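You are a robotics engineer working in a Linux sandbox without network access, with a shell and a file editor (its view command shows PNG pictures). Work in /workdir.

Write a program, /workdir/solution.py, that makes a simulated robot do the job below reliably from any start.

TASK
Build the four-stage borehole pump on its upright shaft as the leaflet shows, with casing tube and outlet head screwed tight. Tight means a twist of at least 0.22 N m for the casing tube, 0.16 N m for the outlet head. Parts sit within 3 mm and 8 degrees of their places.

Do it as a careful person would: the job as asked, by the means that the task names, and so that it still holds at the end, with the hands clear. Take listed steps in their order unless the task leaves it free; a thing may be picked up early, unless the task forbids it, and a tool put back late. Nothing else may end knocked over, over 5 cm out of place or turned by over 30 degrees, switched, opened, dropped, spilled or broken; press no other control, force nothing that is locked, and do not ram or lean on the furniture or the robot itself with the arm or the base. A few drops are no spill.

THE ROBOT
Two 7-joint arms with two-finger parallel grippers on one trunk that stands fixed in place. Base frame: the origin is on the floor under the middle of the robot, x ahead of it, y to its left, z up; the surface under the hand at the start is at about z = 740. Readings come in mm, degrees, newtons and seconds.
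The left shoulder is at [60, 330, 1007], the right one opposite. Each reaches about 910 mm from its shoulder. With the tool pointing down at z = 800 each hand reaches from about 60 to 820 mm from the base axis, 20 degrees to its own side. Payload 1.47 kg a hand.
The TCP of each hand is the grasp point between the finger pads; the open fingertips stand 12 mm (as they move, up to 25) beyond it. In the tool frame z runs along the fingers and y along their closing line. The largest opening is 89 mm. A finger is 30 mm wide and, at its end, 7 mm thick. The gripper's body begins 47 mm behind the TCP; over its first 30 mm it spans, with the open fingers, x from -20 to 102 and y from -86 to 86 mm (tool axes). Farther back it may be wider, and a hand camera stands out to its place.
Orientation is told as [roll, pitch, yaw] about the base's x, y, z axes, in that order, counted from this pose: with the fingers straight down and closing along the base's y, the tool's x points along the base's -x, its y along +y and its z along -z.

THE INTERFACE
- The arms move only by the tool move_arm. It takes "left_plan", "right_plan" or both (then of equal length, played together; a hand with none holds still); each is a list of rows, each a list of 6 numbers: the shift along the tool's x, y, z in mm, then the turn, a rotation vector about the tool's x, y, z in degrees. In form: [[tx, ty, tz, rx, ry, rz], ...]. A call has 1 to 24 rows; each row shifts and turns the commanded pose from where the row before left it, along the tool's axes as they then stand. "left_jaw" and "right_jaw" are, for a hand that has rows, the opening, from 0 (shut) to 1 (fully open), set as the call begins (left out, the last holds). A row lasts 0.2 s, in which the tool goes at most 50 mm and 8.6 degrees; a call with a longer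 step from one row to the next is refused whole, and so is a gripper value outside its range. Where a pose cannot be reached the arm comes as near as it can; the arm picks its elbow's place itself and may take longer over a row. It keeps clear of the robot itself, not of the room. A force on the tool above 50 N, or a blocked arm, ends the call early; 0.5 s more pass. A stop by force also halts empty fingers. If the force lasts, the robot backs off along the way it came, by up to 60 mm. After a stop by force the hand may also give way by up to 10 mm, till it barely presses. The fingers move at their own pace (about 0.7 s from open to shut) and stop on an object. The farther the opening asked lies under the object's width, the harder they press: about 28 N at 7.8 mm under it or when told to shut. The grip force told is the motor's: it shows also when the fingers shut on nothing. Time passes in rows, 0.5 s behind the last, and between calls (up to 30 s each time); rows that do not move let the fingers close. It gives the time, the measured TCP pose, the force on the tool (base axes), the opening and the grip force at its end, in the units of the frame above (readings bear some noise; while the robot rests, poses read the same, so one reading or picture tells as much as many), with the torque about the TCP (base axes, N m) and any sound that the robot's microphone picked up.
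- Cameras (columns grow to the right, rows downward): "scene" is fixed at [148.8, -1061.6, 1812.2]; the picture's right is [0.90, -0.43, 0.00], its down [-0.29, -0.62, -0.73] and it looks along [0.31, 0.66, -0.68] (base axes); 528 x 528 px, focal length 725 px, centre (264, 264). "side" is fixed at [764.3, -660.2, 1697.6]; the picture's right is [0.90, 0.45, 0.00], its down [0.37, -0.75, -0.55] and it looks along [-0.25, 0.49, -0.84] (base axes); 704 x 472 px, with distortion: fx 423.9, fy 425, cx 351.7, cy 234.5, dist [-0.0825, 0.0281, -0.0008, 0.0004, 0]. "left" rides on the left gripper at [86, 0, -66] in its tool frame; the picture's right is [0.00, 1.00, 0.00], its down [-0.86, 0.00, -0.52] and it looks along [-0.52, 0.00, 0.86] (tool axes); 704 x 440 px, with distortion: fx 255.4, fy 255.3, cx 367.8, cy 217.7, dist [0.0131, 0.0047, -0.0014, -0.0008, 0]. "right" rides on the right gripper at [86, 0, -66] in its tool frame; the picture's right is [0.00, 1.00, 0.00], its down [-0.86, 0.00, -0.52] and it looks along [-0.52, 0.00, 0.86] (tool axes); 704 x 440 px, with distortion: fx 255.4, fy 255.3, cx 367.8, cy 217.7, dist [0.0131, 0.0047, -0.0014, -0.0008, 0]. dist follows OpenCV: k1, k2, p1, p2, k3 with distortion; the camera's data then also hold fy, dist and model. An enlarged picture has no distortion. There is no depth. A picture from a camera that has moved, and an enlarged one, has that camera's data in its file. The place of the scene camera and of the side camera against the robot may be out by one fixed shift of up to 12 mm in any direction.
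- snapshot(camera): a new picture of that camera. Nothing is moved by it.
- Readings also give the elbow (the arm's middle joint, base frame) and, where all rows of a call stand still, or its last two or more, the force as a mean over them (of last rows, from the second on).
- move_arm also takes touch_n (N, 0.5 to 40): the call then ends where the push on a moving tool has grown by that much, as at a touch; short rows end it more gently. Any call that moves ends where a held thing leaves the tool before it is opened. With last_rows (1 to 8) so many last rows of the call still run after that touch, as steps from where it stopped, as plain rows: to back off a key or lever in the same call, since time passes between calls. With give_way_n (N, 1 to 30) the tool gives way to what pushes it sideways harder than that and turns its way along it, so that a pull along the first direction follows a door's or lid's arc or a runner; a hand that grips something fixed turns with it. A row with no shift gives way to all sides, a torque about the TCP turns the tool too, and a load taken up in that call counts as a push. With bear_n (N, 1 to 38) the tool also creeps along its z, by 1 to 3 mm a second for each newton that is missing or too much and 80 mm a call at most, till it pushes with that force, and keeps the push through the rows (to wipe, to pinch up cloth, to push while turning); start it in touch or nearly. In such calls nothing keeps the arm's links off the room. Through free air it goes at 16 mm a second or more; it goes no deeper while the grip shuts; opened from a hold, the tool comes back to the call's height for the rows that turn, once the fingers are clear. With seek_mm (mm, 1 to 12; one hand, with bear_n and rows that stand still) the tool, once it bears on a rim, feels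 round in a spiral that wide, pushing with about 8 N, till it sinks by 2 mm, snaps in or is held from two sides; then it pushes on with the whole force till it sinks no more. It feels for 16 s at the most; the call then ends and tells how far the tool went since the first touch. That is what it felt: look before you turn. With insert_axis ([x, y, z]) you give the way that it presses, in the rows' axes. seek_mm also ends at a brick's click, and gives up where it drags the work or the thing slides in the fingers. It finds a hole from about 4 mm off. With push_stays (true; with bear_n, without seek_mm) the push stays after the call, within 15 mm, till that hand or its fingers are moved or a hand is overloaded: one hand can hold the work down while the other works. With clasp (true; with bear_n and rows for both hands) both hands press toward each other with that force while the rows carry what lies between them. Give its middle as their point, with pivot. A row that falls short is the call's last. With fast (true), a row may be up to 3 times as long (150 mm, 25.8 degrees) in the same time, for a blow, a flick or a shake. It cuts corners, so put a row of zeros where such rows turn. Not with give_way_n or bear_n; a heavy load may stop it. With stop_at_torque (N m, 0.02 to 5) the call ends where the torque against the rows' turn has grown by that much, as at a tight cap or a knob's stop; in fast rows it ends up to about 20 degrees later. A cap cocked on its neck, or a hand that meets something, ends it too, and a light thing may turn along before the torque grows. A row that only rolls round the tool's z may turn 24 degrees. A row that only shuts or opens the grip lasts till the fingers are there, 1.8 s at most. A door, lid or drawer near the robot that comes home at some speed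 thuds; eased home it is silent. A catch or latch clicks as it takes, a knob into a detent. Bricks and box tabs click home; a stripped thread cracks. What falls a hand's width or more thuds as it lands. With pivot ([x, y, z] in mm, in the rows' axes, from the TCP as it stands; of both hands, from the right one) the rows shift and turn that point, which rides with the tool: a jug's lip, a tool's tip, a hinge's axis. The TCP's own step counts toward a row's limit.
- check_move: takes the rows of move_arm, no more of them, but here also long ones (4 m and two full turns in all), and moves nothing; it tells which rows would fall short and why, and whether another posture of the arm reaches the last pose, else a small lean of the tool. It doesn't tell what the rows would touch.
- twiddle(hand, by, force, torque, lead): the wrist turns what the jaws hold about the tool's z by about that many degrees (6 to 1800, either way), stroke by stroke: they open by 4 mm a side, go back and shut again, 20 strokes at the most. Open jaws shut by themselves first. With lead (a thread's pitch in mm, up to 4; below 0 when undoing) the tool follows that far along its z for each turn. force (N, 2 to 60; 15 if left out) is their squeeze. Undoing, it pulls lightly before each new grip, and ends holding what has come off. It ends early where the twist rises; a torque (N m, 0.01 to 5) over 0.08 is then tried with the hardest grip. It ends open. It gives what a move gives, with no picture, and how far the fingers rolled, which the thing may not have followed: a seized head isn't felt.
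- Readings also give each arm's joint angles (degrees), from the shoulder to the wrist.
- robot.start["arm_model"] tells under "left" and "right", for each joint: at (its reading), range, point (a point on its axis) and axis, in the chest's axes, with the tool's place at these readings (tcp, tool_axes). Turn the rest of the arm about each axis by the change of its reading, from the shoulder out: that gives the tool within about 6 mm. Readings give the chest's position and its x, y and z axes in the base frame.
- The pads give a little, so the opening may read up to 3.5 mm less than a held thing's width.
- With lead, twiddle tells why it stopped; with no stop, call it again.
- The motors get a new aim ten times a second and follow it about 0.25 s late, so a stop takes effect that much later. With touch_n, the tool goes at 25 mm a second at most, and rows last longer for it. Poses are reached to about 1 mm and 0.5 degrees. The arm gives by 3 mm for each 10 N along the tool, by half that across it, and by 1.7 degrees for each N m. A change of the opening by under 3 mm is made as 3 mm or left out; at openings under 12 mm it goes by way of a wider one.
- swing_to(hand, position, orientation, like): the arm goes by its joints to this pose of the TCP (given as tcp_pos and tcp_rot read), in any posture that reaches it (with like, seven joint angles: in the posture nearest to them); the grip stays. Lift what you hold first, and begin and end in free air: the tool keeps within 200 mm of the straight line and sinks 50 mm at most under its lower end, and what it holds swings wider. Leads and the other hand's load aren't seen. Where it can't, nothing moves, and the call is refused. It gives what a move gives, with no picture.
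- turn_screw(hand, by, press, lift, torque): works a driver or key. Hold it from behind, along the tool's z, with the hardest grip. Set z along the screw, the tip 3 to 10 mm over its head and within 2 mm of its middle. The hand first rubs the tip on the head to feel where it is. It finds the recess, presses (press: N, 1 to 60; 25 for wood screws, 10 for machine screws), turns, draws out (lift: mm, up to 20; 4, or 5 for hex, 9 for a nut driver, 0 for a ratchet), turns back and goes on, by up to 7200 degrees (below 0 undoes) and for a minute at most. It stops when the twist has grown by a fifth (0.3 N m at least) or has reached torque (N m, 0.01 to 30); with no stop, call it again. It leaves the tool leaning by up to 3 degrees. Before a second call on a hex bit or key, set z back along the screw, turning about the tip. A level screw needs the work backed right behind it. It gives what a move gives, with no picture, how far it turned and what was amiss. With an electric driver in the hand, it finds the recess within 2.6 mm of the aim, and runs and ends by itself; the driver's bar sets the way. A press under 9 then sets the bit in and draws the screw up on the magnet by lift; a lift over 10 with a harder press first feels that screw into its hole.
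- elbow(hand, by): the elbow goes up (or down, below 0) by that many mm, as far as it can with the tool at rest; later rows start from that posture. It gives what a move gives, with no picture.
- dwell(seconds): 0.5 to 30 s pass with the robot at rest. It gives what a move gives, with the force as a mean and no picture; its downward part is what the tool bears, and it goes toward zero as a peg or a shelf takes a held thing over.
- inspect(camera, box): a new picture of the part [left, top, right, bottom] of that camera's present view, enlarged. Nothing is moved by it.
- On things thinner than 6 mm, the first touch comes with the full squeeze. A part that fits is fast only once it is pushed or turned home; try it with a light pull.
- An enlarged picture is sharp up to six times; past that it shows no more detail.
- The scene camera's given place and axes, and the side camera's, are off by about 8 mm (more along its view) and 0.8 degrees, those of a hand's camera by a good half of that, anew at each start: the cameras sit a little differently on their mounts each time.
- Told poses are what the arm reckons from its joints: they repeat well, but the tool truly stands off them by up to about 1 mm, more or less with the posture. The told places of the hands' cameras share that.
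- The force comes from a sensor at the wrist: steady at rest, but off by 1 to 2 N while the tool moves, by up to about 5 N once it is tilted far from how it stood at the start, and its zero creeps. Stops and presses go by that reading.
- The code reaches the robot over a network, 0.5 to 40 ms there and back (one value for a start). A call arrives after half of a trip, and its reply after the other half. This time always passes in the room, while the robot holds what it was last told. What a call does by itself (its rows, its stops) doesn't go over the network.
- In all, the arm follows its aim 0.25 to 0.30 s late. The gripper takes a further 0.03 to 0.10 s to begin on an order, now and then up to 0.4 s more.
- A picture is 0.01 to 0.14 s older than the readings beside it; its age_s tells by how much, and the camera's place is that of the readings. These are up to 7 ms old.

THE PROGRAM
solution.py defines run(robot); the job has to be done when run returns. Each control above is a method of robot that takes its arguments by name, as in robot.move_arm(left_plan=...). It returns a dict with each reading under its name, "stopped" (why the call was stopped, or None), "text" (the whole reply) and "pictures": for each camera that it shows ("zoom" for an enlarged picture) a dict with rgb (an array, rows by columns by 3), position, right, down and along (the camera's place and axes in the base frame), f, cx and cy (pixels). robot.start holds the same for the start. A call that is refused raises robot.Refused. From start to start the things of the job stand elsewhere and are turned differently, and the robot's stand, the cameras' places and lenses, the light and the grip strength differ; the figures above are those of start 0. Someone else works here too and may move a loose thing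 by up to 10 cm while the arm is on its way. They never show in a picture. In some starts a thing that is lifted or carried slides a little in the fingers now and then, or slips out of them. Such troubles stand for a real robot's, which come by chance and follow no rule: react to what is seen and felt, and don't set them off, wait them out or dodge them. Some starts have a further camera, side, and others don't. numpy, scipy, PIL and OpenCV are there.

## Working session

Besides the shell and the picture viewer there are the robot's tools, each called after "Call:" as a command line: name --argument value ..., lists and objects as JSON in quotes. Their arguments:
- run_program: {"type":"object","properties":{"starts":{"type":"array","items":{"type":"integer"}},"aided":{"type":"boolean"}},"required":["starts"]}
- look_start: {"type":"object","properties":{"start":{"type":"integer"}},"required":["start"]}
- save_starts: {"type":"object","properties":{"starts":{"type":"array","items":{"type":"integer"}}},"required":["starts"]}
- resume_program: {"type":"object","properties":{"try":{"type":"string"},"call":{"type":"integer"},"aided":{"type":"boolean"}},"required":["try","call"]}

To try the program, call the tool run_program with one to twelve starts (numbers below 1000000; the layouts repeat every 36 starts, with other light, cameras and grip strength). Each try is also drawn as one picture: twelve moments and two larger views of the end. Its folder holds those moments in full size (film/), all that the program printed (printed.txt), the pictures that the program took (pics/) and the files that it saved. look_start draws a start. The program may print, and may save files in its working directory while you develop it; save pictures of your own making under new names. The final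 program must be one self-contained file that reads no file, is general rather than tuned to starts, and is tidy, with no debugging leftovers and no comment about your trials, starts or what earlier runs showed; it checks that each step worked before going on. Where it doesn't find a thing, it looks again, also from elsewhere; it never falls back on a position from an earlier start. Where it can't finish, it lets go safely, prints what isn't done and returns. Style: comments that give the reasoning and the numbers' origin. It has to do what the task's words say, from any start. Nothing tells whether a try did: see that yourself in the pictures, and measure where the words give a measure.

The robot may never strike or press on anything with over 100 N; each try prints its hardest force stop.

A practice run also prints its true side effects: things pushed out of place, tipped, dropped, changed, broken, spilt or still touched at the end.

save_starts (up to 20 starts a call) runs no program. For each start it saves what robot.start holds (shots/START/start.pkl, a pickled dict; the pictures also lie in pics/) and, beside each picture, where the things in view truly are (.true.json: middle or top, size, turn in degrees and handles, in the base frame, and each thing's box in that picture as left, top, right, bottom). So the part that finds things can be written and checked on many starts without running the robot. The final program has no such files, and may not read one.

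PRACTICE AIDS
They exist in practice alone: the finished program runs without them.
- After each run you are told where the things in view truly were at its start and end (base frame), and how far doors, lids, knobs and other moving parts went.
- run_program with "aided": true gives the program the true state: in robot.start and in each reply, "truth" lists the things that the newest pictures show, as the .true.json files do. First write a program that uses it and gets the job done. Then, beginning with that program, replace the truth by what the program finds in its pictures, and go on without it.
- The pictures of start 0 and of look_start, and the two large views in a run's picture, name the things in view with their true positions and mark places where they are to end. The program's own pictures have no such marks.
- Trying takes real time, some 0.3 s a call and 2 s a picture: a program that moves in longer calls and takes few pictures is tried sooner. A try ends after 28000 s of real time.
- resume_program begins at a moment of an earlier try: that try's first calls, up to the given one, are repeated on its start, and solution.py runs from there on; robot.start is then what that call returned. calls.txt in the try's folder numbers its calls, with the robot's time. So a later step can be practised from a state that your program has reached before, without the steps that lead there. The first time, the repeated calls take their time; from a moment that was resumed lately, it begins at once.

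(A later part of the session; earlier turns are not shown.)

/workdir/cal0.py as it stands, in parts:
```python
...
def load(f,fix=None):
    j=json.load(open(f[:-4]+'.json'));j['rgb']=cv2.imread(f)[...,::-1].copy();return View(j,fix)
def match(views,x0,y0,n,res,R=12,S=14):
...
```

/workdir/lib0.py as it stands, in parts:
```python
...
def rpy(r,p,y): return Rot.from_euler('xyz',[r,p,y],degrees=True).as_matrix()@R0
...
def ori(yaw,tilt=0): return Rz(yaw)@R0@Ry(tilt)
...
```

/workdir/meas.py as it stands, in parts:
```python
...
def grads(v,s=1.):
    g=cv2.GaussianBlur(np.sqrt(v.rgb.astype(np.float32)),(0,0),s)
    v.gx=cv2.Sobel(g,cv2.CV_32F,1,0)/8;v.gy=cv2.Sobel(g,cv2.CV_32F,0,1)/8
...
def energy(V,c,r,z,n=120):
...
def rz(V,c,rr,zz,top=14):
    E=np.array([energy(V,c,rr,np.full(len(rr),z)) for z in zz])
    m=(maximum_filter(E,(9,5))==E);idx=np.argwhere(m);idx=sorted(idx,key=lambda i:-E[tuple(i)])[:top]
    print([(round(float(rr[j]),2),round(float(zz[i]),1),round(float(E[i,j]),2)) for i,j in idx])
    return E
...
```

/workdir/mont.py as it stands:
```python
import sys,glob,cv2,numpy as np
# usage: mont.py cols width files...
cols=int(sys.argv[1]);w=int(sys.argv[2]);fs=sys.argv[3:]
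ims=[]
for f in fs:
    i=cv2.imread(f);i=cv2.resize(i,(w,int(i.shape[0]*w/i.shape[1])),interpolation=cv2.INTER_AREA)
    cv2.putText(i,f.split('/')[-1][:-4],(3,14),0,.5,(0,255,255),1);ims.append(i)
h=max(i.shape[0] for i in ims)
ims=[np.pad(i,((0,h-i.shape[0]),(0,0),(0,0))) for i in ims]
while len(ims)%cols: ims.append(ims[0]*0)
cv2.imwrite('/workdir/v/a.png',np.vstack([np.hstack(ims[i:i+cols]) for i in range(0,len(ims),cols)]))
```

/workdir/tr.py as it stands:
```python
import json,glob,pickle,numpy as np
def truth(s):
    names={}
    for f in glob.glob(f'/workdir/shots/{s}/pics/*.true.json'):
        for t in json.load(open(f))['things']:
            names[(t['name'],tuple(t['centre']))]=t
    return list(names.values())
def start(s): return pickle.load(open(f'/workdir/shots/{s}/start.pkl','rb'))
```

View /workdir/v/a.png

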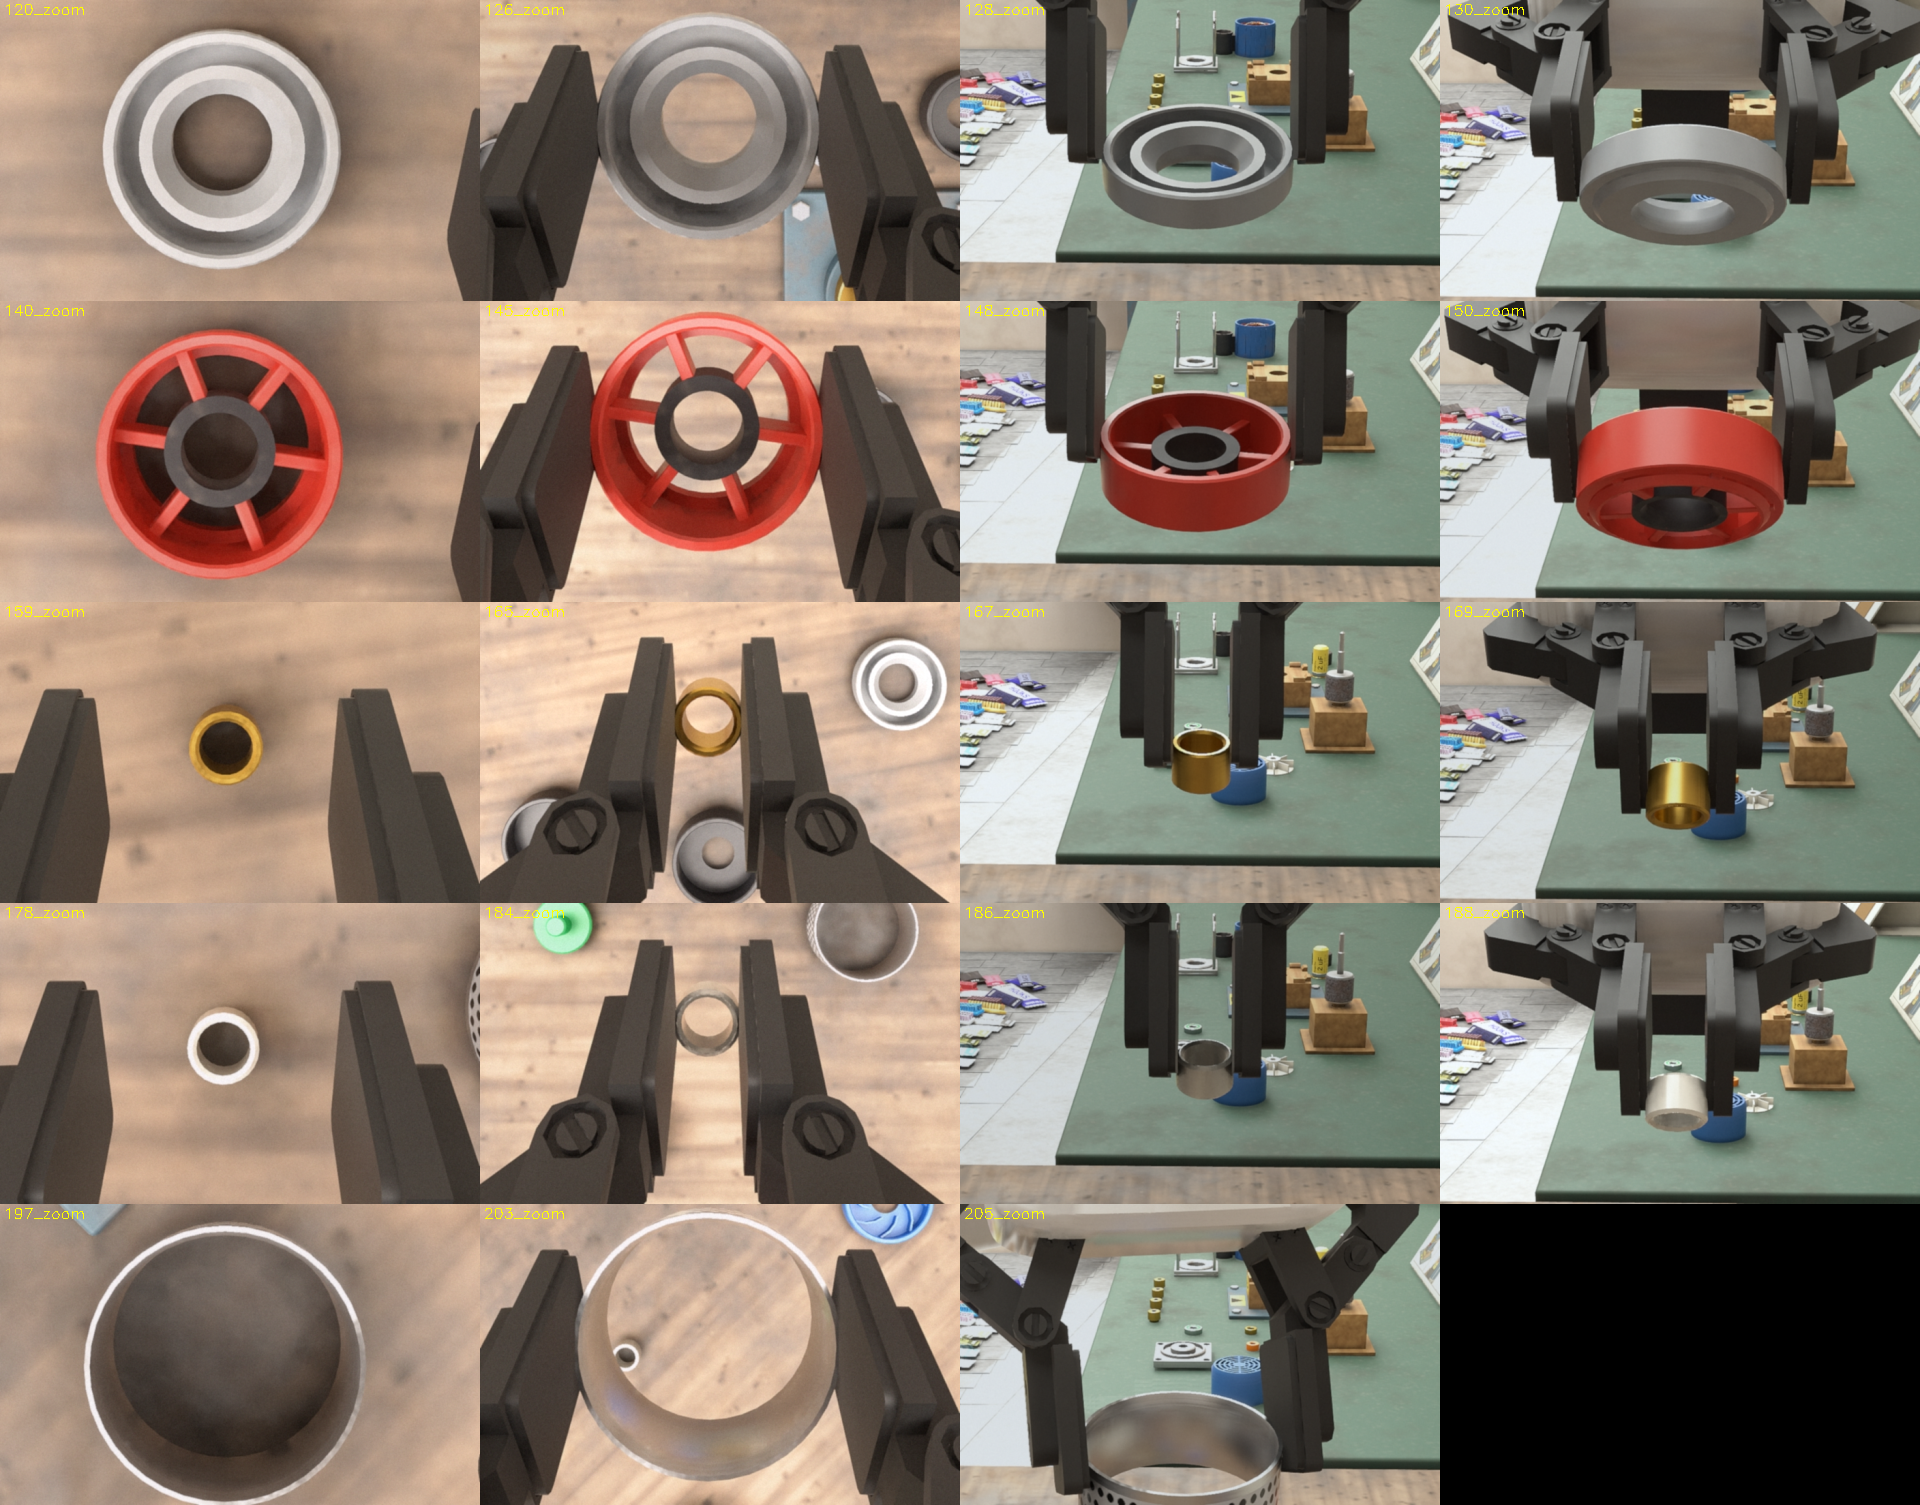

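```bash
mkdir -p /workdir/src; cd /workdir/src; cat > 10_basics.py <<'EOF'
import cv2
import numpy as np
from scipy.optimize import least_squares, minimize
from scipy.spatial.transform import Rotation

BENCH = 740.0       # height of the bench top, from the task
UP = np.array([0.0, 0.0, 1.0])


class Stuck(Exception):
    """A step cannot be finished."""


def note(*words):
    """Development log."""
    print(*[np.round(w, 2).tolist() if isinstance(w, (np.ndarray, float)) else w for w in words], file=LOG, flush=True)
LOG = open("log.txt", "w")


# ------------------------------------------------------------------ geometry

def unit(vector):
    return vector / np.linalg.norm(vector, axis=-1, keepdims=True)


def wrap(angle, period=360.0):
    return (angle + period / 2) % period - period / 2


def level(heading):
    """Horizontal unit vector at this angle from the base's x axis."""
    a = np.radians(heading)
    return np.stack([np.cos(a), np.sin(a), np.zeros_like(a)], -1)


def bearing(vector):
    return np.degrees(np.arctan2(vector[..., 1], vector[..., 0]))


def turn(rotation_vector):
    """Rotation matrix of a rotation vector in degrees."""
    return Rotation.from_rotvec(np.asarray(rotation_vector, float), degrees=True).as_matrix()


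def turn_of(matrix):
    return Rotation.from_matrix(matrix).as_rotvec(degrees=True)


def attitude(heading, lean):
    """Tool axes (as columns) with level closing line and the fingers leaning from straight
    down towards the heading. The hand's camera is then on the heading's side, on top."""
    ahead, t = level(heading), np.radians(np.asarray(lean, float))[..., None]
    x, z = ahead * np.cos(t) + UP * np.sin(t), ahead * np.sin(t) - UP * np.cos(t)
    return np.stack([x, np.cross(z, x), z], -1)


def at_height(point, z):
    return np.array([point[0], point[1], z], float)
EOF
cat > 20_chain.py <<'EOF'


# ---------------------------------------------------------------- kinematics

class Chain:
    """One arm's kinematics, for many postures at once; used to choose postures and check room."""

    def __init__(self, model, chest, side):
        self.side = side                      # +1 for the left arm, -1 for the right one
        self.home = np.array(model["at"])
        self.limits = np.array(model["range"])
        self.points = np.array(model["point"]) + chest
        self.axes = unit(np.array(model["axis"]))
        self.tcp = np.array(model["tcp"]) + chest
        self.tool = Rotation.from_matrix(np.array(model["tool_axes"]).T).as_matrix()
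        self.shoulder = self.points[0]

    def forward(self, joints):
        """TCP, tool axes, and each joint's point and axis, for rows of joint angles."""
        n = len(joints)
        rot, shift = np.tile(np.eye(3), (n, 1, 1)), np.zeros((n, 3))
        points, axes = np.empty((n, 7, 3)), np.empty((n, 7, 3))
        for i in range(7):
            points[:, i], axes[:, i] = rot @ self.points[i] + shift, rot @ self.axes[i]
            rot = rot @ turn(np.outer(joints[:, i] - self.home[i], self.axes[i]))
            shift = points[:, i] - rot @ self.points[i]
        return rot @ self.tcp + shift, rot @ self.tool, points, axes

    def solve(self, tcp, tool, near=None):
        """Postures for rows of poses, and which of them are reached with room to spare.

        Of all postures that reach a pose, this takes the one with the elbow up and the wrist
        least twisted, or with `near` the one next to that posture."""
        tcp, tool = np.reshape(tcp, (-1, 3)), np.reshape(tool, (-1, 3, 3))
        if near is None:
            # 247 mm lie between TCP and wrist along the tool.
            azimuth = bearing(tcp - 247 * tool[:, :, 2] - self.shoulder)
            twist = wrap(bearing(tool[:, :, 1]) + 90 - azimuth)
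            joints = np.tile([0.0, 15, 0, 110, 0, 45, 0], (len(tcp), 1))
            joints[:, 0], joints[:, 6] = -self.side * azimuth, self.side * twist
            liked, weight = np.zeros(7), np.array([0, 0, 1, 0, 0.5, 0, 0.05])
        else:
            joints = np.array(np.broadcast_to(near, (len(tcp), 7)), float)
            liked, weight = joints.copy(), np.full(7, 0.3)
        for step in range(40):
            p, rot, points, axes = self.forward(joints)
            # Lengths count in units of 200 mm, so that they weigh about as much as radians.
            miss = np.c_[(tcp - p) / 200, np.radians(turn_of(tool @ rot.transpose(0, 2, 1)))]
            jac = np.concatenate([np.cross(axes, p[:, None] - points) / 200, axes], 2)
            inverse = jac @ np.linalg.inv(jac.transpose(0, 2, 1) @ jac + 2e-3 * np.eye(6))
            pull = np.radians(liked - joints)[..., None] * weight[:, None] * (step < 30)
            move = (inverse @ (miss[..., None] - jac.transpose(0, 2, 1) @ pull) + pull)[..., 0]
            move /= np.maximum(1, np.abs(move).max(1, keepdims=True) / 0.3)
            joints = np.clip(joints + np.degrees(move), *self.limits.T)
        spare = np.minimum(joints - self.limits[:, 0], self.limits[:, 1] - joints).min(1)
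        # The arm is fully stretched with joint 4 at 23 degrees.
        return joints, (np.abs(miss).max(1) < 0.005) & (spare > 10) & (joints[:, 3] > 40)
EOF
cd ..; python3 - <<'EOF'
exec(open('src/10_basics.py').read()+open('src/20_chain.py').read())
from tr import start
import time
np.set_printoptions(precision=1,suppress=True,linewidth=200)
s=start(0)
for name,side in (('right',-1),('left',1)):
    c=Chain(s['arm_model'][name],np.array(s['chest position']),side)
    if side<0:
        p,R,P,A=c.forward(np.array([[22.7, 38.1, -1.1, 112.5, 15.9, -1.7, -13.9],[40.1, 65.0, -46.3, 18.4, 35.3, 107.6, -15.9]]));print(p,R[0],attitude(20,31))
        for j4 in (0,10,18,23,30,40,60,150,170):
            p,R,P,A=c.forward(np.array([[0,0,0,j4,0,0,0.]]));print(j4,np.linalg.norm(P[0,4]-P[0,0]).round(),end='; ')
        p,R,P,A=c.forward(np.array([[0,0,0,90,0,90,0.]]));print(P[0],A[0],p)
    for r in (280,400,550,700,830):
        H=np.arange(-150,151,50.)
        t=time.time();q,ok=c.solve(np.tile([60+r,side*330,770],(len(H),1)),attitude(H,np.full(len(H),31)))
        if side<0: print(r,round(time.time()-t,2));print(np.c_[H,q,ok])
EOF
```

```text
[[ 670.8 -112.7  771.5]
 [ 623.8    8.9  972.5]] [[ 0.8  0.3  0.5]
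 [ 0.3 -0.9  0.2]
 [ 0.5  0.  -0.9]] [[ 0.8  0.3  0.5]
 [ 0.3 -0.9  0.2]
 [ 0.5  0.  -0.9]]
0 636.0; 10 645.0; 18 648.0; 23 649.0; 30 648.0; 40 642.0; 60 615.0; 150 293.0; 170 191.0; [[  60.2 -329.8 1007. ]
 [  60.2 -329.8 1007. ]
 [  60.2 -329.8 1300. ]
 [ 112.7 -329.8 1300. ]
 [ 455.2 -329.8 1377.5]
 [ 455.2 -329.8 1377.5]
 [ 531.2 -329.8 1280.5]] [[ 0.  0.  1.]
 [ 0.  1.  0.]
 [-0. -0.  1.]
 [ 0.  1.  0.]
 [ 1. -0.  0.]
 [ 0.  1.  0.]
 [ 0.  0. -1.]] [[ 531.1 -329.7 1130.7]]
280 0.01
[[-150.    10.4    9.8   -2.5  142.4  -12.8   57.5  167.6    0. ]
 [-100.    17.1    1.2   -0.6  155.4  -39.8   46.   150.3    1. ]
 [ -50.     4.1  -10.2    4.2  169.8  -84.    25.4  137.6    1. ]
 [   0.    -0.2    4.    -0.   181.    -0.1  -41.5   -0.     0. ]
 [  50.    -4.2  -10.2   -4.2  169.8   83.8   25.5 -137.6    1. ]
 [ 100.   -17.2    1.2    0.6  155.3   39.8   46.  -150.3    1. ]
 [ 150.   -10.5    9.8    2.5  142.4   12.8   57.5 -167.6    0. ]]
400 0.01
[[-150.    11.3   26.9   -5.3  116.   -10.6   66.2  162.8    1. ]
 [-100.    20.3   17.6   -7.9  132.8  -35.8   48.6  141.     1. ]
 [ -50.     9.4    8.2   -4.2  148.3  -79.7   24.9  129.9    1. ]
 [   0.    -0.1   12.7    0.   164.9   -0.1  -28.6    0.     1. ]
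 [  50.    -9.5    8.2    4.2  148.3   79.6   24.9 -129.9    1. ]
 [ 100.   -20.4   17.6    7.9  132.7   35.8   48.6 -141.     1. ]
 [ 150.   -11.3   26.9    5.3  116.    10.6   66.2 -162.8    1. ]]
550 0.01
[[-150.     9.2   53.6   -6.1   69.6   -8.    85.3  157.     1. ]
 [-100.    20.2   39.3  -12.    98.3  -25.7   57.1  126.9    1. ]
 [ -50.    29.3   29.6  -26.3  122.6  -45.8   18.6  100.2    1. ]
 [   0.    -0.1   26.8    0.   135.4   -0.   -13.2   -0.     1. ]
 [  50.   -29.3   29.6   26.2  122.5   45.8   18.7 -100.3    1. ]
 [ 100.   -20.3   39.3   12.    98.3   25.7   57.2 -126.9    1. ]
 [ 150.    -9.2   53.6    6.1   69.6    8.    85.3 -157.1    1. ]]
700 0.01
[[-150.     5.8   87.5  -12.5    6.9   -1.2  103.4  151.3    0. ]
 [-100.    11.7   85.7  -15.8   14.5  -13.1   90.   109.9    0. ]
 [ -50.    19.    51.   -18.5   85.   -23.6   31.    78.     1. ]
 [   0.    -0.    45.3    0.    99.1    0.     4.6   -0.     1. ]
 [  50.   -19.    51.1   18.5   84.9   23.7   31.1  -78.     1. ]
 [ 100.   -11.7   85.8   15.9   14.4   13.    90.1 -109.9    0. ]
 [ 150.    -5.8   87.5   12.6    6.9    1.   103.4 -151.3    0. ]]
830 0.01
[[-150.     5.    87.9  -12.1    6.9   -0.8   90.8  150.7    0. ]
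 [-100.     9.3   91.   -25.4    6.9   -2.    78.5  106.5    0. ]
 [ -50.     7.2   91.4  -18.3    9.4   -8.1   61.    62.8    0. ]
 [   0.    -0.    75.9    0.    40.9    0.    32.2   -0.     1. ]
 [  50.    -7.2   91.4   18.4    9.4    8.    61.   -62.8    0. ]
 [ 100.    -9.3   91.    25.6    6.9    1.9   78.5 -106.5    0. ]
 [ 150.    -5.1   87.9   12.3    6.9    0.6   90.8 -150.7    0. ]]
```

```bash
cd /workdir/src; cat > 15_view.py <<'EOF'


# ------------------------------------------------------------------ pictures

class View:
    """A picture with its camera; `mount` corrects the told place (mm) and axes (degrees)."""

    def __init__(self, picture, mount=np.zeros(6)):
        self.rgb = picture["rgb"]
        self.told_place = np.array(picture["position"], float)
        axes = np.array([picture["right"], picture["down"], picture["along"]], float).T
        self.told_axes = Rotation.from_matrix(axes).as_matrix()
        self.focal = np.array([picture["f"], picture.get("fy", picture["f"])])
        # The told centre counts from the corner of a pixel, array indices from its middle.
        self.centre = np.array([picture["cx"], picture["cy"]]) - 0.5
        self.distortion = np.array(picture.get("dist", np.zeros(5)), float)
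        self.size = np.array(self.rgb.shape[1::-1])
        self.correct(mount)

    def correct(self, mount):
        self.place = self.told_place + self.told_axes @ mount[:3]
        self.axes = self.told_axes @ turn(mount[3:6])

    def project(self, points):
        local = (np.asarray(points, float) - self.place) @ self.axes
        x, y = np.moveaxis(local[..., :2] / np.maximum(local[..., 2:], 1e-3), -1, 0)
        k1, k2, p1, p2, k3 = self.distortion
        r2 = np.minimum(x * x + y * y, 4.0)
        gain = 1 + r2 * (k1 + r2 * (k2 + r2 * k3))
        bent = np.stack([x * gain + 2 * p1 * x * y + p2 * (r2 + 2 * x * x),
                         y * gain + 2 * p2 * x * y + p1 * (r2 + 2 * y * y)], -1)
        return bent * self.focal + self.centre

    def rays(self, pixels):
        normal = (np.reshape(pixels, (-1, 1, 2)) - self.centre) / self.focal
        straight = cv2.undistortPoints(normal, np.eye(3), self.distortion).reshape(-1, 2)
        return np.c_[straight, np.ones(len(straight))] @ self.axes.T

    def on_plane(self, pixels, z):
        rays = self.rays(pixels)
        return self.place + rays * ((z - self.place[2]) / rays[:, 2:])

    def inside(self, pixels, margin=2):
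        return ((pixels > margin) & (pixels < self.size - 1 - margin)).all(-1)


def sample(image, pixels):
    """Bilinear values of an image at an array of pixels."""
    flat = pixels.reshape(-1, pixels.shape[-2], 2).astype(np.float32)
    values = cv2.remap(image, flat, None, cv2.INTER_LINEAR, borderMode=cv2.BORDER_REPLICATE)
    return values.reshape(pixels.shape[:-1] + image.shape[2:])
EOF
cd ..; cat > dev.py <<'EOF'
import glob
for _f in sorted(glob.glob('/workdir/src/[12]*.py')): exec(open(_f).read())
class D:
    def __init__(s,robot):
        s.r=robot;s.s=robot.start
        s.c={n:Chain(s.s['arm_model'][n],np.array(s.s['chest position']),sd) for n,sd in(('left',1),('right',-1))}
    def pose(s,h): return np.array(s.s[h+"_tcp_pos"]),Rotation.from_euler('xyz',s.s[h+"_tcp_rot"],degrees=True).as_matrix()@np.diag([-1.,1,-1])
    def st(s,h,*tag):
        d=s.s; note(*tag,'t',d['t'],d[h+'_tcp_pos'],'F',d[h+'_contact_force'],'w',d[h+'_grip_width'],'j',d[h+'_joint angles'],d['stopped'])
    def swing(s,h,p,hd,t):
        R=attitude(hd,t);q,ok=s.c[h].solve(np.array(p,float),R)
        e=Rotation.from_matrix(R@np.diag([-1.,1,-1])).as_euler('xyz',degrees=True)
        try:
            s.s=s.r.swing_to(hand=h,position=[float(x) for x in p],orientation=e.tolist(),like=q[0].tolist())
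        except s.r.Refused as x:
            note('refused',np.array(p,float),hd,t,q[0],ok,x);return False
        note('swing',s.s['t'],s.pose(h)[0]-p,turn_of(R.T@s.pose(h)[1]),np.round(np.array(s.s[h+'_joint angles'])-q[0]),ok[0],s.s['stopped']);return True
    def cam(s,h,c,hd,t):
        return s.swing(h,np.array(c)-attitude(hd,t)@[86,0,-66],hd,t)
    def zoom(s,h,P,rad):
        p,R=s.pose(h)
        c=p+R@[86,0,-66]; ax=R@np.array([[0,1,0],[-.8556,0,-.5176],[-.5176,0,.8556]]).T
        q=ax.T@(np.array(P)-c);u,v,d=367.8+255.4*q[0]/q[2],217.7+255.4*q[1]/q[2],q[2]
        r=max(rad*255.4/d,36.7)
        box=[u-1.6*r,v-r,u+1.6*r,v+r]
        box=[max(0,box[0]),max(0,box[1]),min(704,box[2]),min(440,box[3])]
        return s.r.inspect(camera=h,box=[int(round(b)) for b in box])['pictures']['zoom']
EOF
cat > solution.py <<'EOF'
exec(open('/workdir/dev.py').read())
def run(robot):
    b=D(robot)
    b.swing("left",(400,330,1050),0,31)
    b.swing("right",(550,-200,1000),15,31)
    h="right"
    rng=np.random.default_rng(0)
    p0,R=b.pose(h);cmd=np.zeros(3)
    for d in [[0,0,0]]*2+[[10,0,0],[-10,0,0]]*3+[[0,0,0]]+[[0,.3,0]]*4+[[0,-.3,0]]*4+[[.5,0,0]]*3+[[0,0,-30],[0,0,30]]*2+[[0,0,-1]]*4:
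        d=np.array(d,float);cmd+=d
        b.s=robot.move_arm(right_plan=[[*(R.T@d),0,0,0]]+[[0]*6]*0)
        note('step',d,b.pose(h)[0]-p0-cmd,turn_of(R.T@b.pose(h)[1]))
    for h,items in (("right",((673,-111,748),(500,-272,750),(410,-97,746),(596,-305,765))),("left",((465,175,748),(720,43,746),(718,349,749),(765,145,746),(457,83,745),(465,-4,753)))):
        for p in items:
            p=np.array(p,float);az=bearing(p-b.c[h].shoulder)
            for dh,t,dist in ((0,31,230),(0,-15,260),(60,0,250),(-60,0,250)):
                R=attitude(az+dh,t);c=p-R@[-.5176,0,.8556]*dist
                if t<0: c=p-R@[-.5176,0,.8556]*dist; 
                dd=[(0,31,230),(0,75,300),(50,65,290),(-50,65,290)][[(0,31,230),(0,-15,260),(60,0,250),(-60,0,250)].index((dh,t,dist))]
                R=attitude(az+dd[0],31+(dd[1]-31)*.5);look=attitude(az+dd[0],dd[1])@[-.5176,0,.8556]
                if b.cam(h,p-look*(dd[2]+40),az+dd[0],31+(dd[1]-31)*.5): b.zoom(h,p,35); note('pic',p)
        b.swing(h,(400,330*b.c[h].side,1050),0,31)
    for hd,t,c in ((-40,50,(480,-300,1020)),(30,50,(440,-600,1020)),(0,31,(550,-450,1050)),(-70,50,(660,-280,1020)),(0,20,(700,-550,1020))):
        if b.cam("right",c,hd,t): b.zoom("right",(550,-450,770),90); note('pic tube')
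EOF
```

```text
(no output)
```

Call:
run_program --starts '[0]'

```text
start 0: the program crashed; ended at 44 s after 41 calls; force stops 0; side effects: none; picture: runs/010_start0/film.png
truly, at the start (base frame, mm): strainer ring middle [465.0, -4.0, 753.0], turned -54.0 degrees; thrust spacer middle [765.0, 145.0, 746.0], turned -2.0 degrees; stage cup middle [673.0, -111.0, 748.0], turned 96.0 degrees; stage impeller middle [682.0, -193.0, 750.0], turned 100.0 degrees; stage diffuser middle [410.0, -97.0, 746.0], turned 165.0 degrees; stage cup middle [636.0, 167.0, 748.0], turned -103.0 degrees; stage impeller middle [660.0, -33.0, 750.0], turned 37.0 degrees; stage diffuser middle [787.0, -406.0, 746.0], turned -4.0 degrees; stage cup middle [337.0, 139.0, 748.0], turned 57.0 degrees; stage impeller middle [500.0, -272.0, 750.0], turned 70.0 degrees; stage diffuser middle [770.0, -204.0, 746.0], turned 54.0 degrees; stage cup middle [665.0, 263.0, 748.0], turned -99.0 degrees; stage impeller middle [367.0, -234.0, 750.0], turned 150.0 degrees; stage diffuser middle [554.0, -164.0, 746.0], turned -37.0 degrees; bearing sleeve middle [457.0, 83.0, 745.0], turned -76.0 degrees; bearing spider middle [718.0, 349.0, 749.0], turned -159.0 degrees
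truly, at the end (base frame, mm): strainer ring middle [465.0, -4.0, 753.0], turned -54.0 degrees; thrust spacer middle [765.0, 145.0, 746.0], turned -2.0 degrees; stage cup middle [673.0, -111.0, 748.0], turned 96.0 degrees; stage impeller middle [682.0, -193.0, 750.0], turned 100.0 degrees; stage diffuser middle [410.0, -97.0, 746.0], turned 165.0 degrees; stage cup middle [636.0, 167.0, 748.0], turned -103.0 degrees; stage impeller middle [660.0, -33.0, 750.0], turned 37.0 degrees; stage diffuser middle [787.0, -406.0, 746.0], turned -4.0 degrees; stage cup middle [337.0, 139.0, 748.0], turned 57.0 degrees; stage impeller middle [500.0, -272.0, 750.0], turned 70.0 degrees; stage diffuser middle [770.0, -204.0, 746.0], turned 54.0 degrees; stage cup middle [665.0, 263.0, 748.0], turned -99.0 degrees; stage impeller middle [367.0, -234.0, 750.0], turned 150.0 degrees; stage diffuser middle [554.0, -164.0, 746.0], turned -37.0 degrees; bearing sleeve middle [457.0, 83.0, 745.0], turned -76.0 degrees; bearing spider middle [718.0, 349.0, 749.0], turned -159.0 degrees
Traceback (most recent call last):
  File "<string>", line 14, in swing
Refused: it found no way there; nothing moved

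During handling of the above exception, another exception occurred:

Traceback (most recent call last):
numpy._core._exceptions._UFuncOutputCastingError: Cannot cast ufunc 'multiply' output from dtype('float64') to dtype('bool') with casting rule 'same_kind'

During handling of the above exception, another exception occurred:

Traceback (most recent call last):
  File "solution.py", line 21, in run
    if b.cam(h,p-look*(dd[2]+40),az+dd[0],31+(dd[1]-31)*.5): b.zoom(h,p,35); note('pic',p)
       ~~~~~^^^^^^^^^^^^^^^^^^^^^^^^^^^^^^^^^^^^^^^^^^^^^^^
  File "<string>", line 19, in cam
  File "<string>", line 16, in swing
  File "<string>", line 16, in note
numpy._core._exceptions._UFuncOutputCastingError: Cannot cast ufunc 'multiply' output from dtype('float64') to dtype('bool') with casting rule 'same_kind'
```

```bash
cd /workdir; d=$(ls -d runs/* | tail -1); grep -v "^pic" $d/log.txt | cut -c1-260 | head -52; grep -c pic $d/log.txt; grep refused $d/log.txt | cut -c1-330 | tail -4
```

```text
swing 3.5 [-0.6, -0.1, -0.4] [0.0, 0.0, -0.0] [-0.0, -0.0, 0.0, 0.0, 0.0, 0.0, -0.0] True None
swing 6.9 [0.0, -0.4, 0.1] [0.05, 0.2, 0.26] [3.0, -0.0, -3.0, 0.0, -1.0, -0.0, 1.0] True None
step [0.0, 0.0, 0.0] [-0.1, 0.2, 0.2] [-0.05, -0.0, -0.09]
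step [0.0, 0.0, 0.0] [-0.1, 0.2, 0.2] [-0.05, -0.0, -0.09]
step [10.0, 0.0, 0.0] [0.0, 0.5, -0.7] [-0.05, -0.0, -0.09]
step [-10.0, 0.0, 0.0] [0.1, -0.1, -0.6] [-0.05, -0.0, -0.09]
step [10.0, 0.0, 0.0] [0.5, 0.7, 0.4] [-0.05, -0.0, -0.09]
step [-10.0, 0.0, 0.0] [-0.2, 0.0, -0.4] [-0.05, -0.0, -0.09]
step [10.0, 0.0, 0.0] [0.2, 0.1, -0.2] [0.0, -0.0, -0.17]
step [-10.0, 0.0, 0.0] [-0.5, 0.4, -0.6] [0.0, -0.0, -0.17]
step [0.0, 0.0, 0.0] [-0.3, 0.5, -0.2] [-0.05, -0.0, -0.09]
step [0.0, 0.3, 0.0] [-0.3, 0.2, -0.3] [-0.05, -0.0, -0.09]
step [0.0, 0.3, 0.0] [0.2, 0.8, -0.2] [0.0, -0.0, -0.17]
step [0.0, 0.3, 0.0] [0.2, 0.5, -0.3] [-0.05, -0.0, -0.09]
step [0.0, 0.3, 0.0] [0.2, 0.2, -0.3] [-0.05, -0.0, -0.09]
step [0.0, -0.3, 0.0] [0.2, 0.5, -0.3] [-0.05, -0.0, -0.09]
step [0.0, -0.3, 0.0] [0.2, 0.8, -0.3] [-0.05, -0.0, -0.09]
step [0.0, -0.3, 0.0] [-0.4, 0.1, -0.5] [-0.05, -0.0, -0.09]
step [0.0, -0.3, 0.0] [-0.4, 0.6, -0.4] [-0.05, -0.0, -0.09]
step [0.5, 0.0, 0.0] [0.2, 0.0, -0.4] [-0.05, -0.0, -0.09]
step [0.5, 0.0, 0.0] [-0.4, 0.0, -0.5] [-0.05, -0.0, -0.09]
step [0.5, 0.0, 0.0] [0.4, 0.7, -0.2] [-0.05, -0.0, -0.09]
step [0.0, 0.0, -30.0] [-0.2, 0.2, 0.0] [-0.05, -0.0, -0.09]
step [0.0, 0.0, 30.0] [-0.3, 0.1, -0.4] [-0.05, -0.0, -0.09]
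step [0.0, 0.0, -30.0] [-0.1, 0.2, -0.6] [-0.05, -0.1, -0.09]
step [0.0, 0.0, 30.0] [-0.6, -0.1, -0.2] [-0.05, -0.0, -0.09]
step [0.0, 0.0, -1.0] [0.1, 1.1, -0.1] [-0.05, -0.0, -0.09]
step [0.0, 0.0, -1.0] [0.4, 1.1, -0.1] [-0.05, -0.0, -0.09]
step [0.0, 0.0, -1.0] [0.3, 0.8, -0.3] [-0.05, -0.0, -0.09]
step [0.0, 0.0, -1.0] [0.3, 0.9, -0.3] [-0.05, -0.0, -0.09]
swing 29.7 [-0.05, 0.18, 0.47] [-0.03, -0.2, 0.04] [0.0, -0.0, -0.0, -0.0, -0.0, 0.0, 0.0] True None
swing 31.7 [0.34, -0.75, 0.42] [0.04, -0.0, -0.03] [2.0, -0.0, -2.0, -0.0, -0.0, 0.0, -0.0] False None
swing 35.0 [-0.16, -0.19, 0.04] [-0.19, 0.0, 0.17] [-2.0, -0.0, 2.0, 0.0, -0.0, -1.0, 0.0] True None
swing 40.4 [-0.34, -0.02, -0.06] [0.11, 0.2, 0.17] [1.0, 0.0, -1.0, 0.0, -0.0, -0.0, 0.0] True None
swing 43.5 [-0.52, 0.07, 0.07] [0.01, 0.2, -0.01] [0.0, -0.0, -0.0, 0.0, -0.0, -0.0, 0.0] True None
5
```

```bash
cd /workdir; sed -i 's/np.round(w, 2).tolist() if/np.round(w * 1.0, 2).tolist() if/' src/10_basics.py; python3 - <<'EOF'
import json,glob,re,numpy as np
from lib0 import *
L=open('runs/006_start0/log.txt').read().split('\n')[1:7]
R=sorted(glob.glob('runs/006_start0/pics/*right.json'))[1:7]
Z=sorted(glob.glob('runs/006_start0/pics/*zoom.json'))[:6]
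for l,f,z in zip(L,R,Z):
    m=re.findall(r'\[([^\]]*)\]',l);p=np.array(eval(m[1]));e=eval(m[2]);j=json.load(open(f));k=json.load(open(z))
    Rm=rpy(*e);A=np.array([j['right'],j['down'],j['along']]).T
    yaw=round(e[2]/60)*60
    print(p-[569,-80,1000],np.round(Rm.T@(j['position']-p),2),np.round(ori(yaw).T@(np.array(j['position'])-[569,-80,1000]),2),np.round(np.array(k['position'])-j['position'],1),np.round(Rot.from_matrix(ori(yaw).T@A).as_rotvec(degrees=True),2))
EOF
```

```text
[ 0.  -0.1  1.1] [ 85.7   0.2 -65.8] [ 85.7   0.1 -66.9] [0.  0.  0.1] [-24.42 -24.41  87.63]
[-0.3 -0.1  0.9] [ 86.31   0.56 -65.7 ] [ 8.638e+01 -1.000e-02 -6.660e+01] [ 0.   0.1 -0.3] [-24.5  -24.26  87.5 ]
[-0.2 -0.1 -1.5] [ 86.98   0.21 -66.  ] [ 86.79   0.12 -64.5 ] [ 0.   0.  -0.1] [-24.5  -24.33  87.7 ]
[-0.2  0.1  0.3] [ 86.89  -0.17 -65.45] [ 86.8  -0.  -65.6] [0. 0. 0.] [-24.33 -24.63  87.62]
[-0.2 -0.3  0.4] [ 86.43  -0.7  -65.25] [ 86.48  -0.19 -65.8 ] [0. 0. 0.] [-24.4  -24.35  87.75]
[ 0.  -0.4  0.7] [ 85.82  -0.38 -65.25] [ 86.05  -0.95 -66.1 ] [ 0.  -0.1 -0.1] [-24.33 -24.36  87.12]
```

```bash
cd /workdir; python3 - <<'EOF'
s=open('solution.py').read()
a=s.index('    rng=');b=s.index('    for h,items')
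open('solution.py','w').write(s[:a]+s[b:])
EOF
```

```text
(no output)
```

Call:
run_program --starts '[0]'

```text
start 0: the program crashed; ended at 83 s after 51 calls; force stops 3, the hardest at 64 N; side effects: none; picture: runs/011_start0/film.png
truly, at the start (base frame, mm): strainer ring middle [465.0, -4.0, 753.0], turned -54.0 degrees; thrust spacer middle [765.0, 145.0, 746.0], turned -2.0 degrees; stage cup middle [673.0, -111.0, 748.0], turned 96.0 degrees; stage impeller middle [682.0, -193.0, 750.0], turned 100.0 degrees; stage diffuser middle [410.0, -97.0, 746.0], turned 165.0 degrees; stage cup middle [636.0, 167.0, 748.0], turned -103.0 degrees; stage impeller middle [660.0, -33.0, 750.0], turned 37.0 degrees; stage diffuser middle [787.0, -406.0, 746.0], turned -4.0 degrees; stage cup middle [337.0, 139.0, 748.0], turned 57.0 degrees; stage impeller middle [500.0, -272.0, 750.0], turned 70.0 degrees; stage diffuser middle [770.0, -204.0, 746.0], turned 54.0 degrees; stage cup middle [665.0, 263.0, 748.0], turned -99.0 degrees; stage impeller middle [367.0, -234.0, 750.0], turned 150.0 degrees; stage diffuser middle [554.0, -164.0, 746.0], turned -37.0 degrees; bearing sleeve middle [457.0, 83.0, 745.0], turned -76.0 degrees; bearing spider middle [718.0, 349.0, 749.0], turned -159.0 degrees
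truly, at the end (base frame, mm): strainer ring middle [465.0, -4.0, 753.0], turned -54.0 degrees; thrust spacer middle [765.0, 145.0, 746.0], turned -2.0 degrees; stage cup middle [673.0, -111.0, 748.0], turned 96.0 degrees; stage impeller middle [682.0, -193.0, 750.0], turned 100.0 degrees; stage diffuser middle [410.0, -97.0, 746.0], turned 165.0 degrees; stage cup middle [636.0, 167.0, 748.0], turned -103.0 degrees; stage impeller middle [660.0, -33.0, 750.0], turned 37.0 degrees; stage diffuser middle [787.0, -406.0, 746.0], turned -4.0 degrees; stage cup middle [337.0, 139.0, 748.0], turned 57.0 degrees; stage impeller middle [500.0, -272.0, 750.0], turned 70.0 degrees; stage diffuser middle [770.0, -204.0, 746.0], turned 54.0 degrees; stage cup middle [665.0, 263.0, 748.0], turned -99.0 degrees; stage impeller middle [367.0, -234.0, 750.0], turned 150.0 degrees; stage diffuser middle [554.0, -164.0, 746.0], turned -37.0 degrees; bearing sleeve middle [457.0, 83.0, 745.0], turned -76.0 degrees; bearing spider middle [718.0, 349.0, 749.0], turned -159.0 degrees
Traceback (most recent call last):
  File "solution.py", line 15, in run
    if b.cam(h,p-look*(dd[2]+40),az+dd[0],31+(dd[1]-31)*.5): b.zoom(h,p,35); note('pic',p)
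                                                             ~~~~~~^^^^^^^^
  File "<string>", line 27, in zoom
Refused: -14 is not a number from 0 to 704
```

```bash
cd /workdir; d=$(ls -d runs/* | tail -1); grep -c pic $d/log.txt; grep refused $d/log.txt | cut -c1-230; grep "^pic" $d/log.txt | uniq -c;  python3 mont.py 3 600 $(ls $d/pics/*zoom.png | tail -$(grep -c "pic tube" $d/log.txt))
```

```text
21
refused [267.51, -302.55, 886.88] 7.49 53.0 [5.74, -116.0, -0.49, 181.0, 0.81, 105.14, -0.72] [0.0] it found no way there; nothing moved
refused [214.79, -226.92, 882.88] 33.64 53.0 [-150.03, -116.0, -13.26, 181.0, -0.23, 178.0, -168.85] [0.0] it found no way there; nothing moved
refused [361.76, -315.84, 901.88] 2.65 53.0 [2.59, -116.0, -0.04, 181.0, 0.02, 52.67, -0.05] [0.0] it found no way there; nothing moved
refused [246.05, 258.94, 884.88] -20.98 53.0 [20.58, -116.0, -0.14, 181.0, 0.15, 110.94, -0.16] [0.0] it found no way there; nothing moved
      4 pic [673.0, -111.0, 748.0]
      3 pic [500.0, -272.0, 750.0]
      3 pic [410.0, -97.0, 746.0]
      3 pic [596.0, -305.0, 765.0]
      3 pic [465.0, 175.0, 748.0]
      4 pic [720.0, 43.0, 746.0]
      1 pic [718.0, 349.0, 749.0]Traceback (most recent call last):
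  File "/workdir/mont.py", line 8, in <module>
    h=max(i.shape[0] for i in ims)
ValueError: max() iterable argument is empty
```

```bash
cd /workdir; d=$(ls -d runs/* | tail -1); tail -12 $d/log.txt | cut -c1-260; grep -n "swing" $d/log.txt | grep -v "None" | cut -c1-200; python3 mont.py 4 400 $d/film/{08,09,10,11}*
```

```text
pic [465.0, 175.0, 748.0]
swing 73.5 [0.38, 0.17, -0.33] [-0.14, -0.2, 0.24] [1.0, 0.0, -1.0, -0.0, 1.0, 0.0, -1.0] True None
pic [720.0, 43.0, 746.0]
swing 75.5 [-0.3, 0.01, 0.02] [-0.2, 0.0, 0.23] [-4.0, 0.0, 4.0, 0.0, 0.0, -0.0, -1.0] True None
pic [720.0, 43.0, 746.0]
swing 78.4 [0.05, -0.41, 0.14] [-0.06, 0.1, -0.22] [0.0, -0.0, -0.0, 0.0, -0.0, -0.0, 0.0] True None
pic [720.0, 43.0, 746.0]
swing 80.4 [-101.38, -250.31, -7.56] [61.26, -21.25, -63.17] [64.0, -1.0, -19.0, -3.0, -90.0, -2.0, 188.0] True stopped (left hand): the force on the tool passed its limit at 58 N (the readings are from after the stop); the commanded pose is now the measured o
pic [720.0, 43.0, 746.0]
swing 81.8 [-107.1, -368.79, -17.63] [5.65, -7.82, -0.13] [43.0, 9.0, -2.0, -18.0, -28.0, 29.0, 61.0] True stopped (left hand): the force on the tool passed its limit at 64 N (the readings are from after the stop); the commanded pose is now the measured one
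pic [718.0, 349.0, 749.0]
swing 83.1 [91.79, -362.3, 9.22] [-3.06, -29.21, 0.29] [38.0, 22.0, 0.0, -63.0, -24.0, 76.0, 55.0] False stopped (left hand): the force on the tool passed its limit at 53 N (the readings are from after the stop); the commanded pose is now the measured one
46:swing 80.4 [-101.38, -250.31, -7.56] [61.26, -21.25, -63.17] [64.0, -1.0, -19.0, -3.0, -90.0, -2.0, 188.0] True stopped (left hand): the force on the tool passed its limit at 58 N (the readings are
48:swing 81.8 [-107.1, -368.79, -17.63] [5.65, -7.82, -0.13] [43.0, 9.0, -2.0, -18.0, -28.0, 29.0, 61.0] True stopped (left hand): the force on the tool passed its limit at 64 N (the readings are from
50:swing 83.1 [91.79, -362.3, 9.22] [-3.06, -29.21, 0.29] [38.0, 22.0, 0.0, -63.0, -24.0, 76.0, 55.0] False stopped (left hand): the force on the tool passed its limit at 53 N (the readings are from a
```

View /workdir/v/a.png

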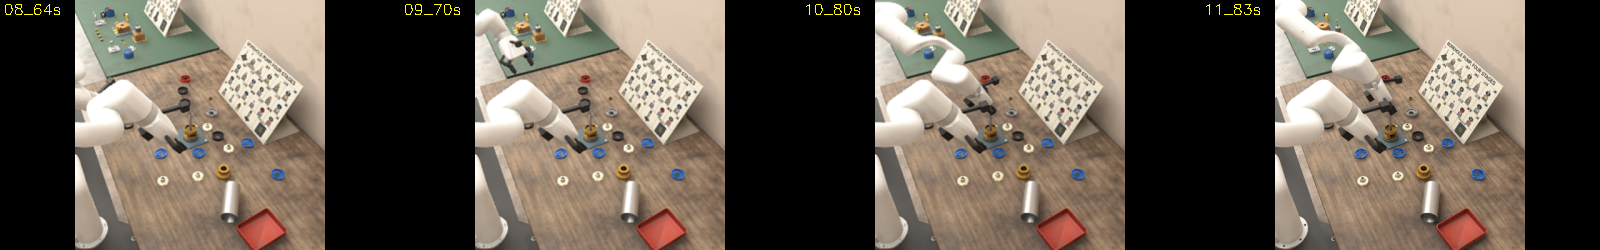

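```bash
cd /workdir; cat > m2.py <<'EOF'
from meas import *
from scipy.optimize import minimize
np.set_printoptions(precision=2,suppress=True,linewidth=200)
fixR=np.array([1.02,-1.2,-6.7,-.05,-.22,-.46])
v=load('runs/004_start0/pics/003_right.png',fixR)
for uv,y in (((703-210,439-230),112),((703-474,439-232),-240)):
    d=v.rays([uv])[0];print('leaflet top',v.c+d*(y-v.c[1])/d[1])
d='runs/007_start0/pics/'
V=[load(f) for f in sorted(glob.glob(d+'*left.png'))[:6]]
x=None
for it in range(2):
    M=match(V,200,-100,640,1.,S=16 if it==0 else 4);x,e,k=solve(V,M,x)
print('left',x,e,k);fixL=x[:6]
Z=sorted(glob.glob('runs/011_start0/pics/*zoom.png'))
i=0
for name,p,n,fix,zmax in (('cup',(673,-111),4,fixR,20),('imp',(500,-272),3,fixR,25),('diff',(410,-97),3,fixR,15),('head',(596,-305),3,fixR,55),('poppet',(465,175),3,fixL,25),('seat',(720,43),3,fixL,15)):
    V=[load(f,fix) for f in Z[i:i+n]];i+=n
    for v in V:grads(v)
    r,z={'cup':(24,15.5),'imp':(21,7),'diff':(24,11.5),'head':(30,12),'poppet':(17.5,7),'seat':(24,11)}[name]
    best=None
    for dx in np.arange(-3,3.1,.5):
        for dy in np.arange(-3,3.1,.5):
            rr,zz=np.meshgrid(np.arange(r-1.5,r+1.6,.25),np.arange(z-3,z+3.1,.5))
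            E=energy(V,(p[0]+dx,p[1]+dy),rr.ravel(),739.5+zz.ravel(),48);k=E.argmax()
            if best is None or E[k]>best[0]: best=(E[k],p[0]+dx,p[1]+dy,rr.ravel()[k],739.5+zz.ravel()[k])
    o=minimize(lambda q:-energy(V,q[:2],[q[2]],[q[3]])[0],best[1:],method='Powell').x
    print(name,o)
    rz(V,o[:2],np.arange(3,32,.1),np.arange(738,740+zmax,.25),9)
EOF
python3 m2.py
```

```text
leaflet top [ 836.64  112.   1017.81]
leaflet top [ 976.36 -240.   1003.12]
left [ 2.47  2.13  1.21  0.05  0.    0.01 -0.02] 0.23945026020800242 885
cup [ 673.93 -110.74   24.15  754.05]
[(24.1, 754.0, 0.53), (26.9, 754.2, 0.52), (8.9, 741.0, 0.44), (10.0, 742.8, 0.44), (25.9, 738.0, 0.39), (25.3, 752.0, 0.38), (24.8, 750.8, 0.37), (22.6, 758.0, 0.36), (22.7, 756.5, 0.35)]
imp [ 500.48 -271.84   21.49  747.13]
[(21.5, 747.2, 0.59), (5.6, 760.8, 0.56), (11.9, 747.5, 0.48), (21.9, 741.5, 0.44), (5.5, 754.2, 0.36), (8.9, 742.0, 0.36), (8.4, 759.2, 0.34), (8.8, 745.8, 0.33), (6.1, 738.0, 0.33)]
diff [410.01 -96.9   23.99 750.8 ]
[(26.7, 751.0, 0.55), (8.8, 742.8, 0.52), (24.0, 750.8, 0.52), (27.4, 743.8, 0.45), (27.4, 745.2, 0.44), (25.2, 738.2, 0.42), (25.7, 748.5, 0.41), (24.4, 746.2, 0.39), (23.6, 744.8, 0.37)]
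head [ 594.8  -308.88   29.69  756.69]
[(12.7, 782.8, 0.58), (29.7, 756.8, 0.49), (20.5, 781.8, 0.46), (23.9, 762.8, 0.4), (30.1, 752.0, 0.38), (23.4, 768.0, 0.38), (26.0, 739.0, 0.37), (30.4, 749.0, 0.36), (13.9, 749.8, 0.33)]
poppet [467.38 177.06  17.51 749.24]
[(17.5, 749.2, 0.6), (16.5, 750.8, 0.49), (5.3, 749.0, 0.43), (16.8, 745.8, 0.42), (5.9, 761.0, 0.42), (4.9, 762.2, 0.42), (5.1, 759.8, 0.4), (6.2, 751.2, 0.4), (17.9, 744.2, 0.37)]
seat [720.43  42.82  24.05 752.56]
[(11.9, 747.2, 0.6), (27.0, 752.8, 0.6), (19.0, 751.2, 0.59), (24.0, 752.5, 0.58), (11.8, 743.2, 0.49), (27.4, 744.0, 0.46), (12.3, 740.0, 0.42), (28.0, 742.8, 0.41), (25.4, 739.5, 0.38)]
```

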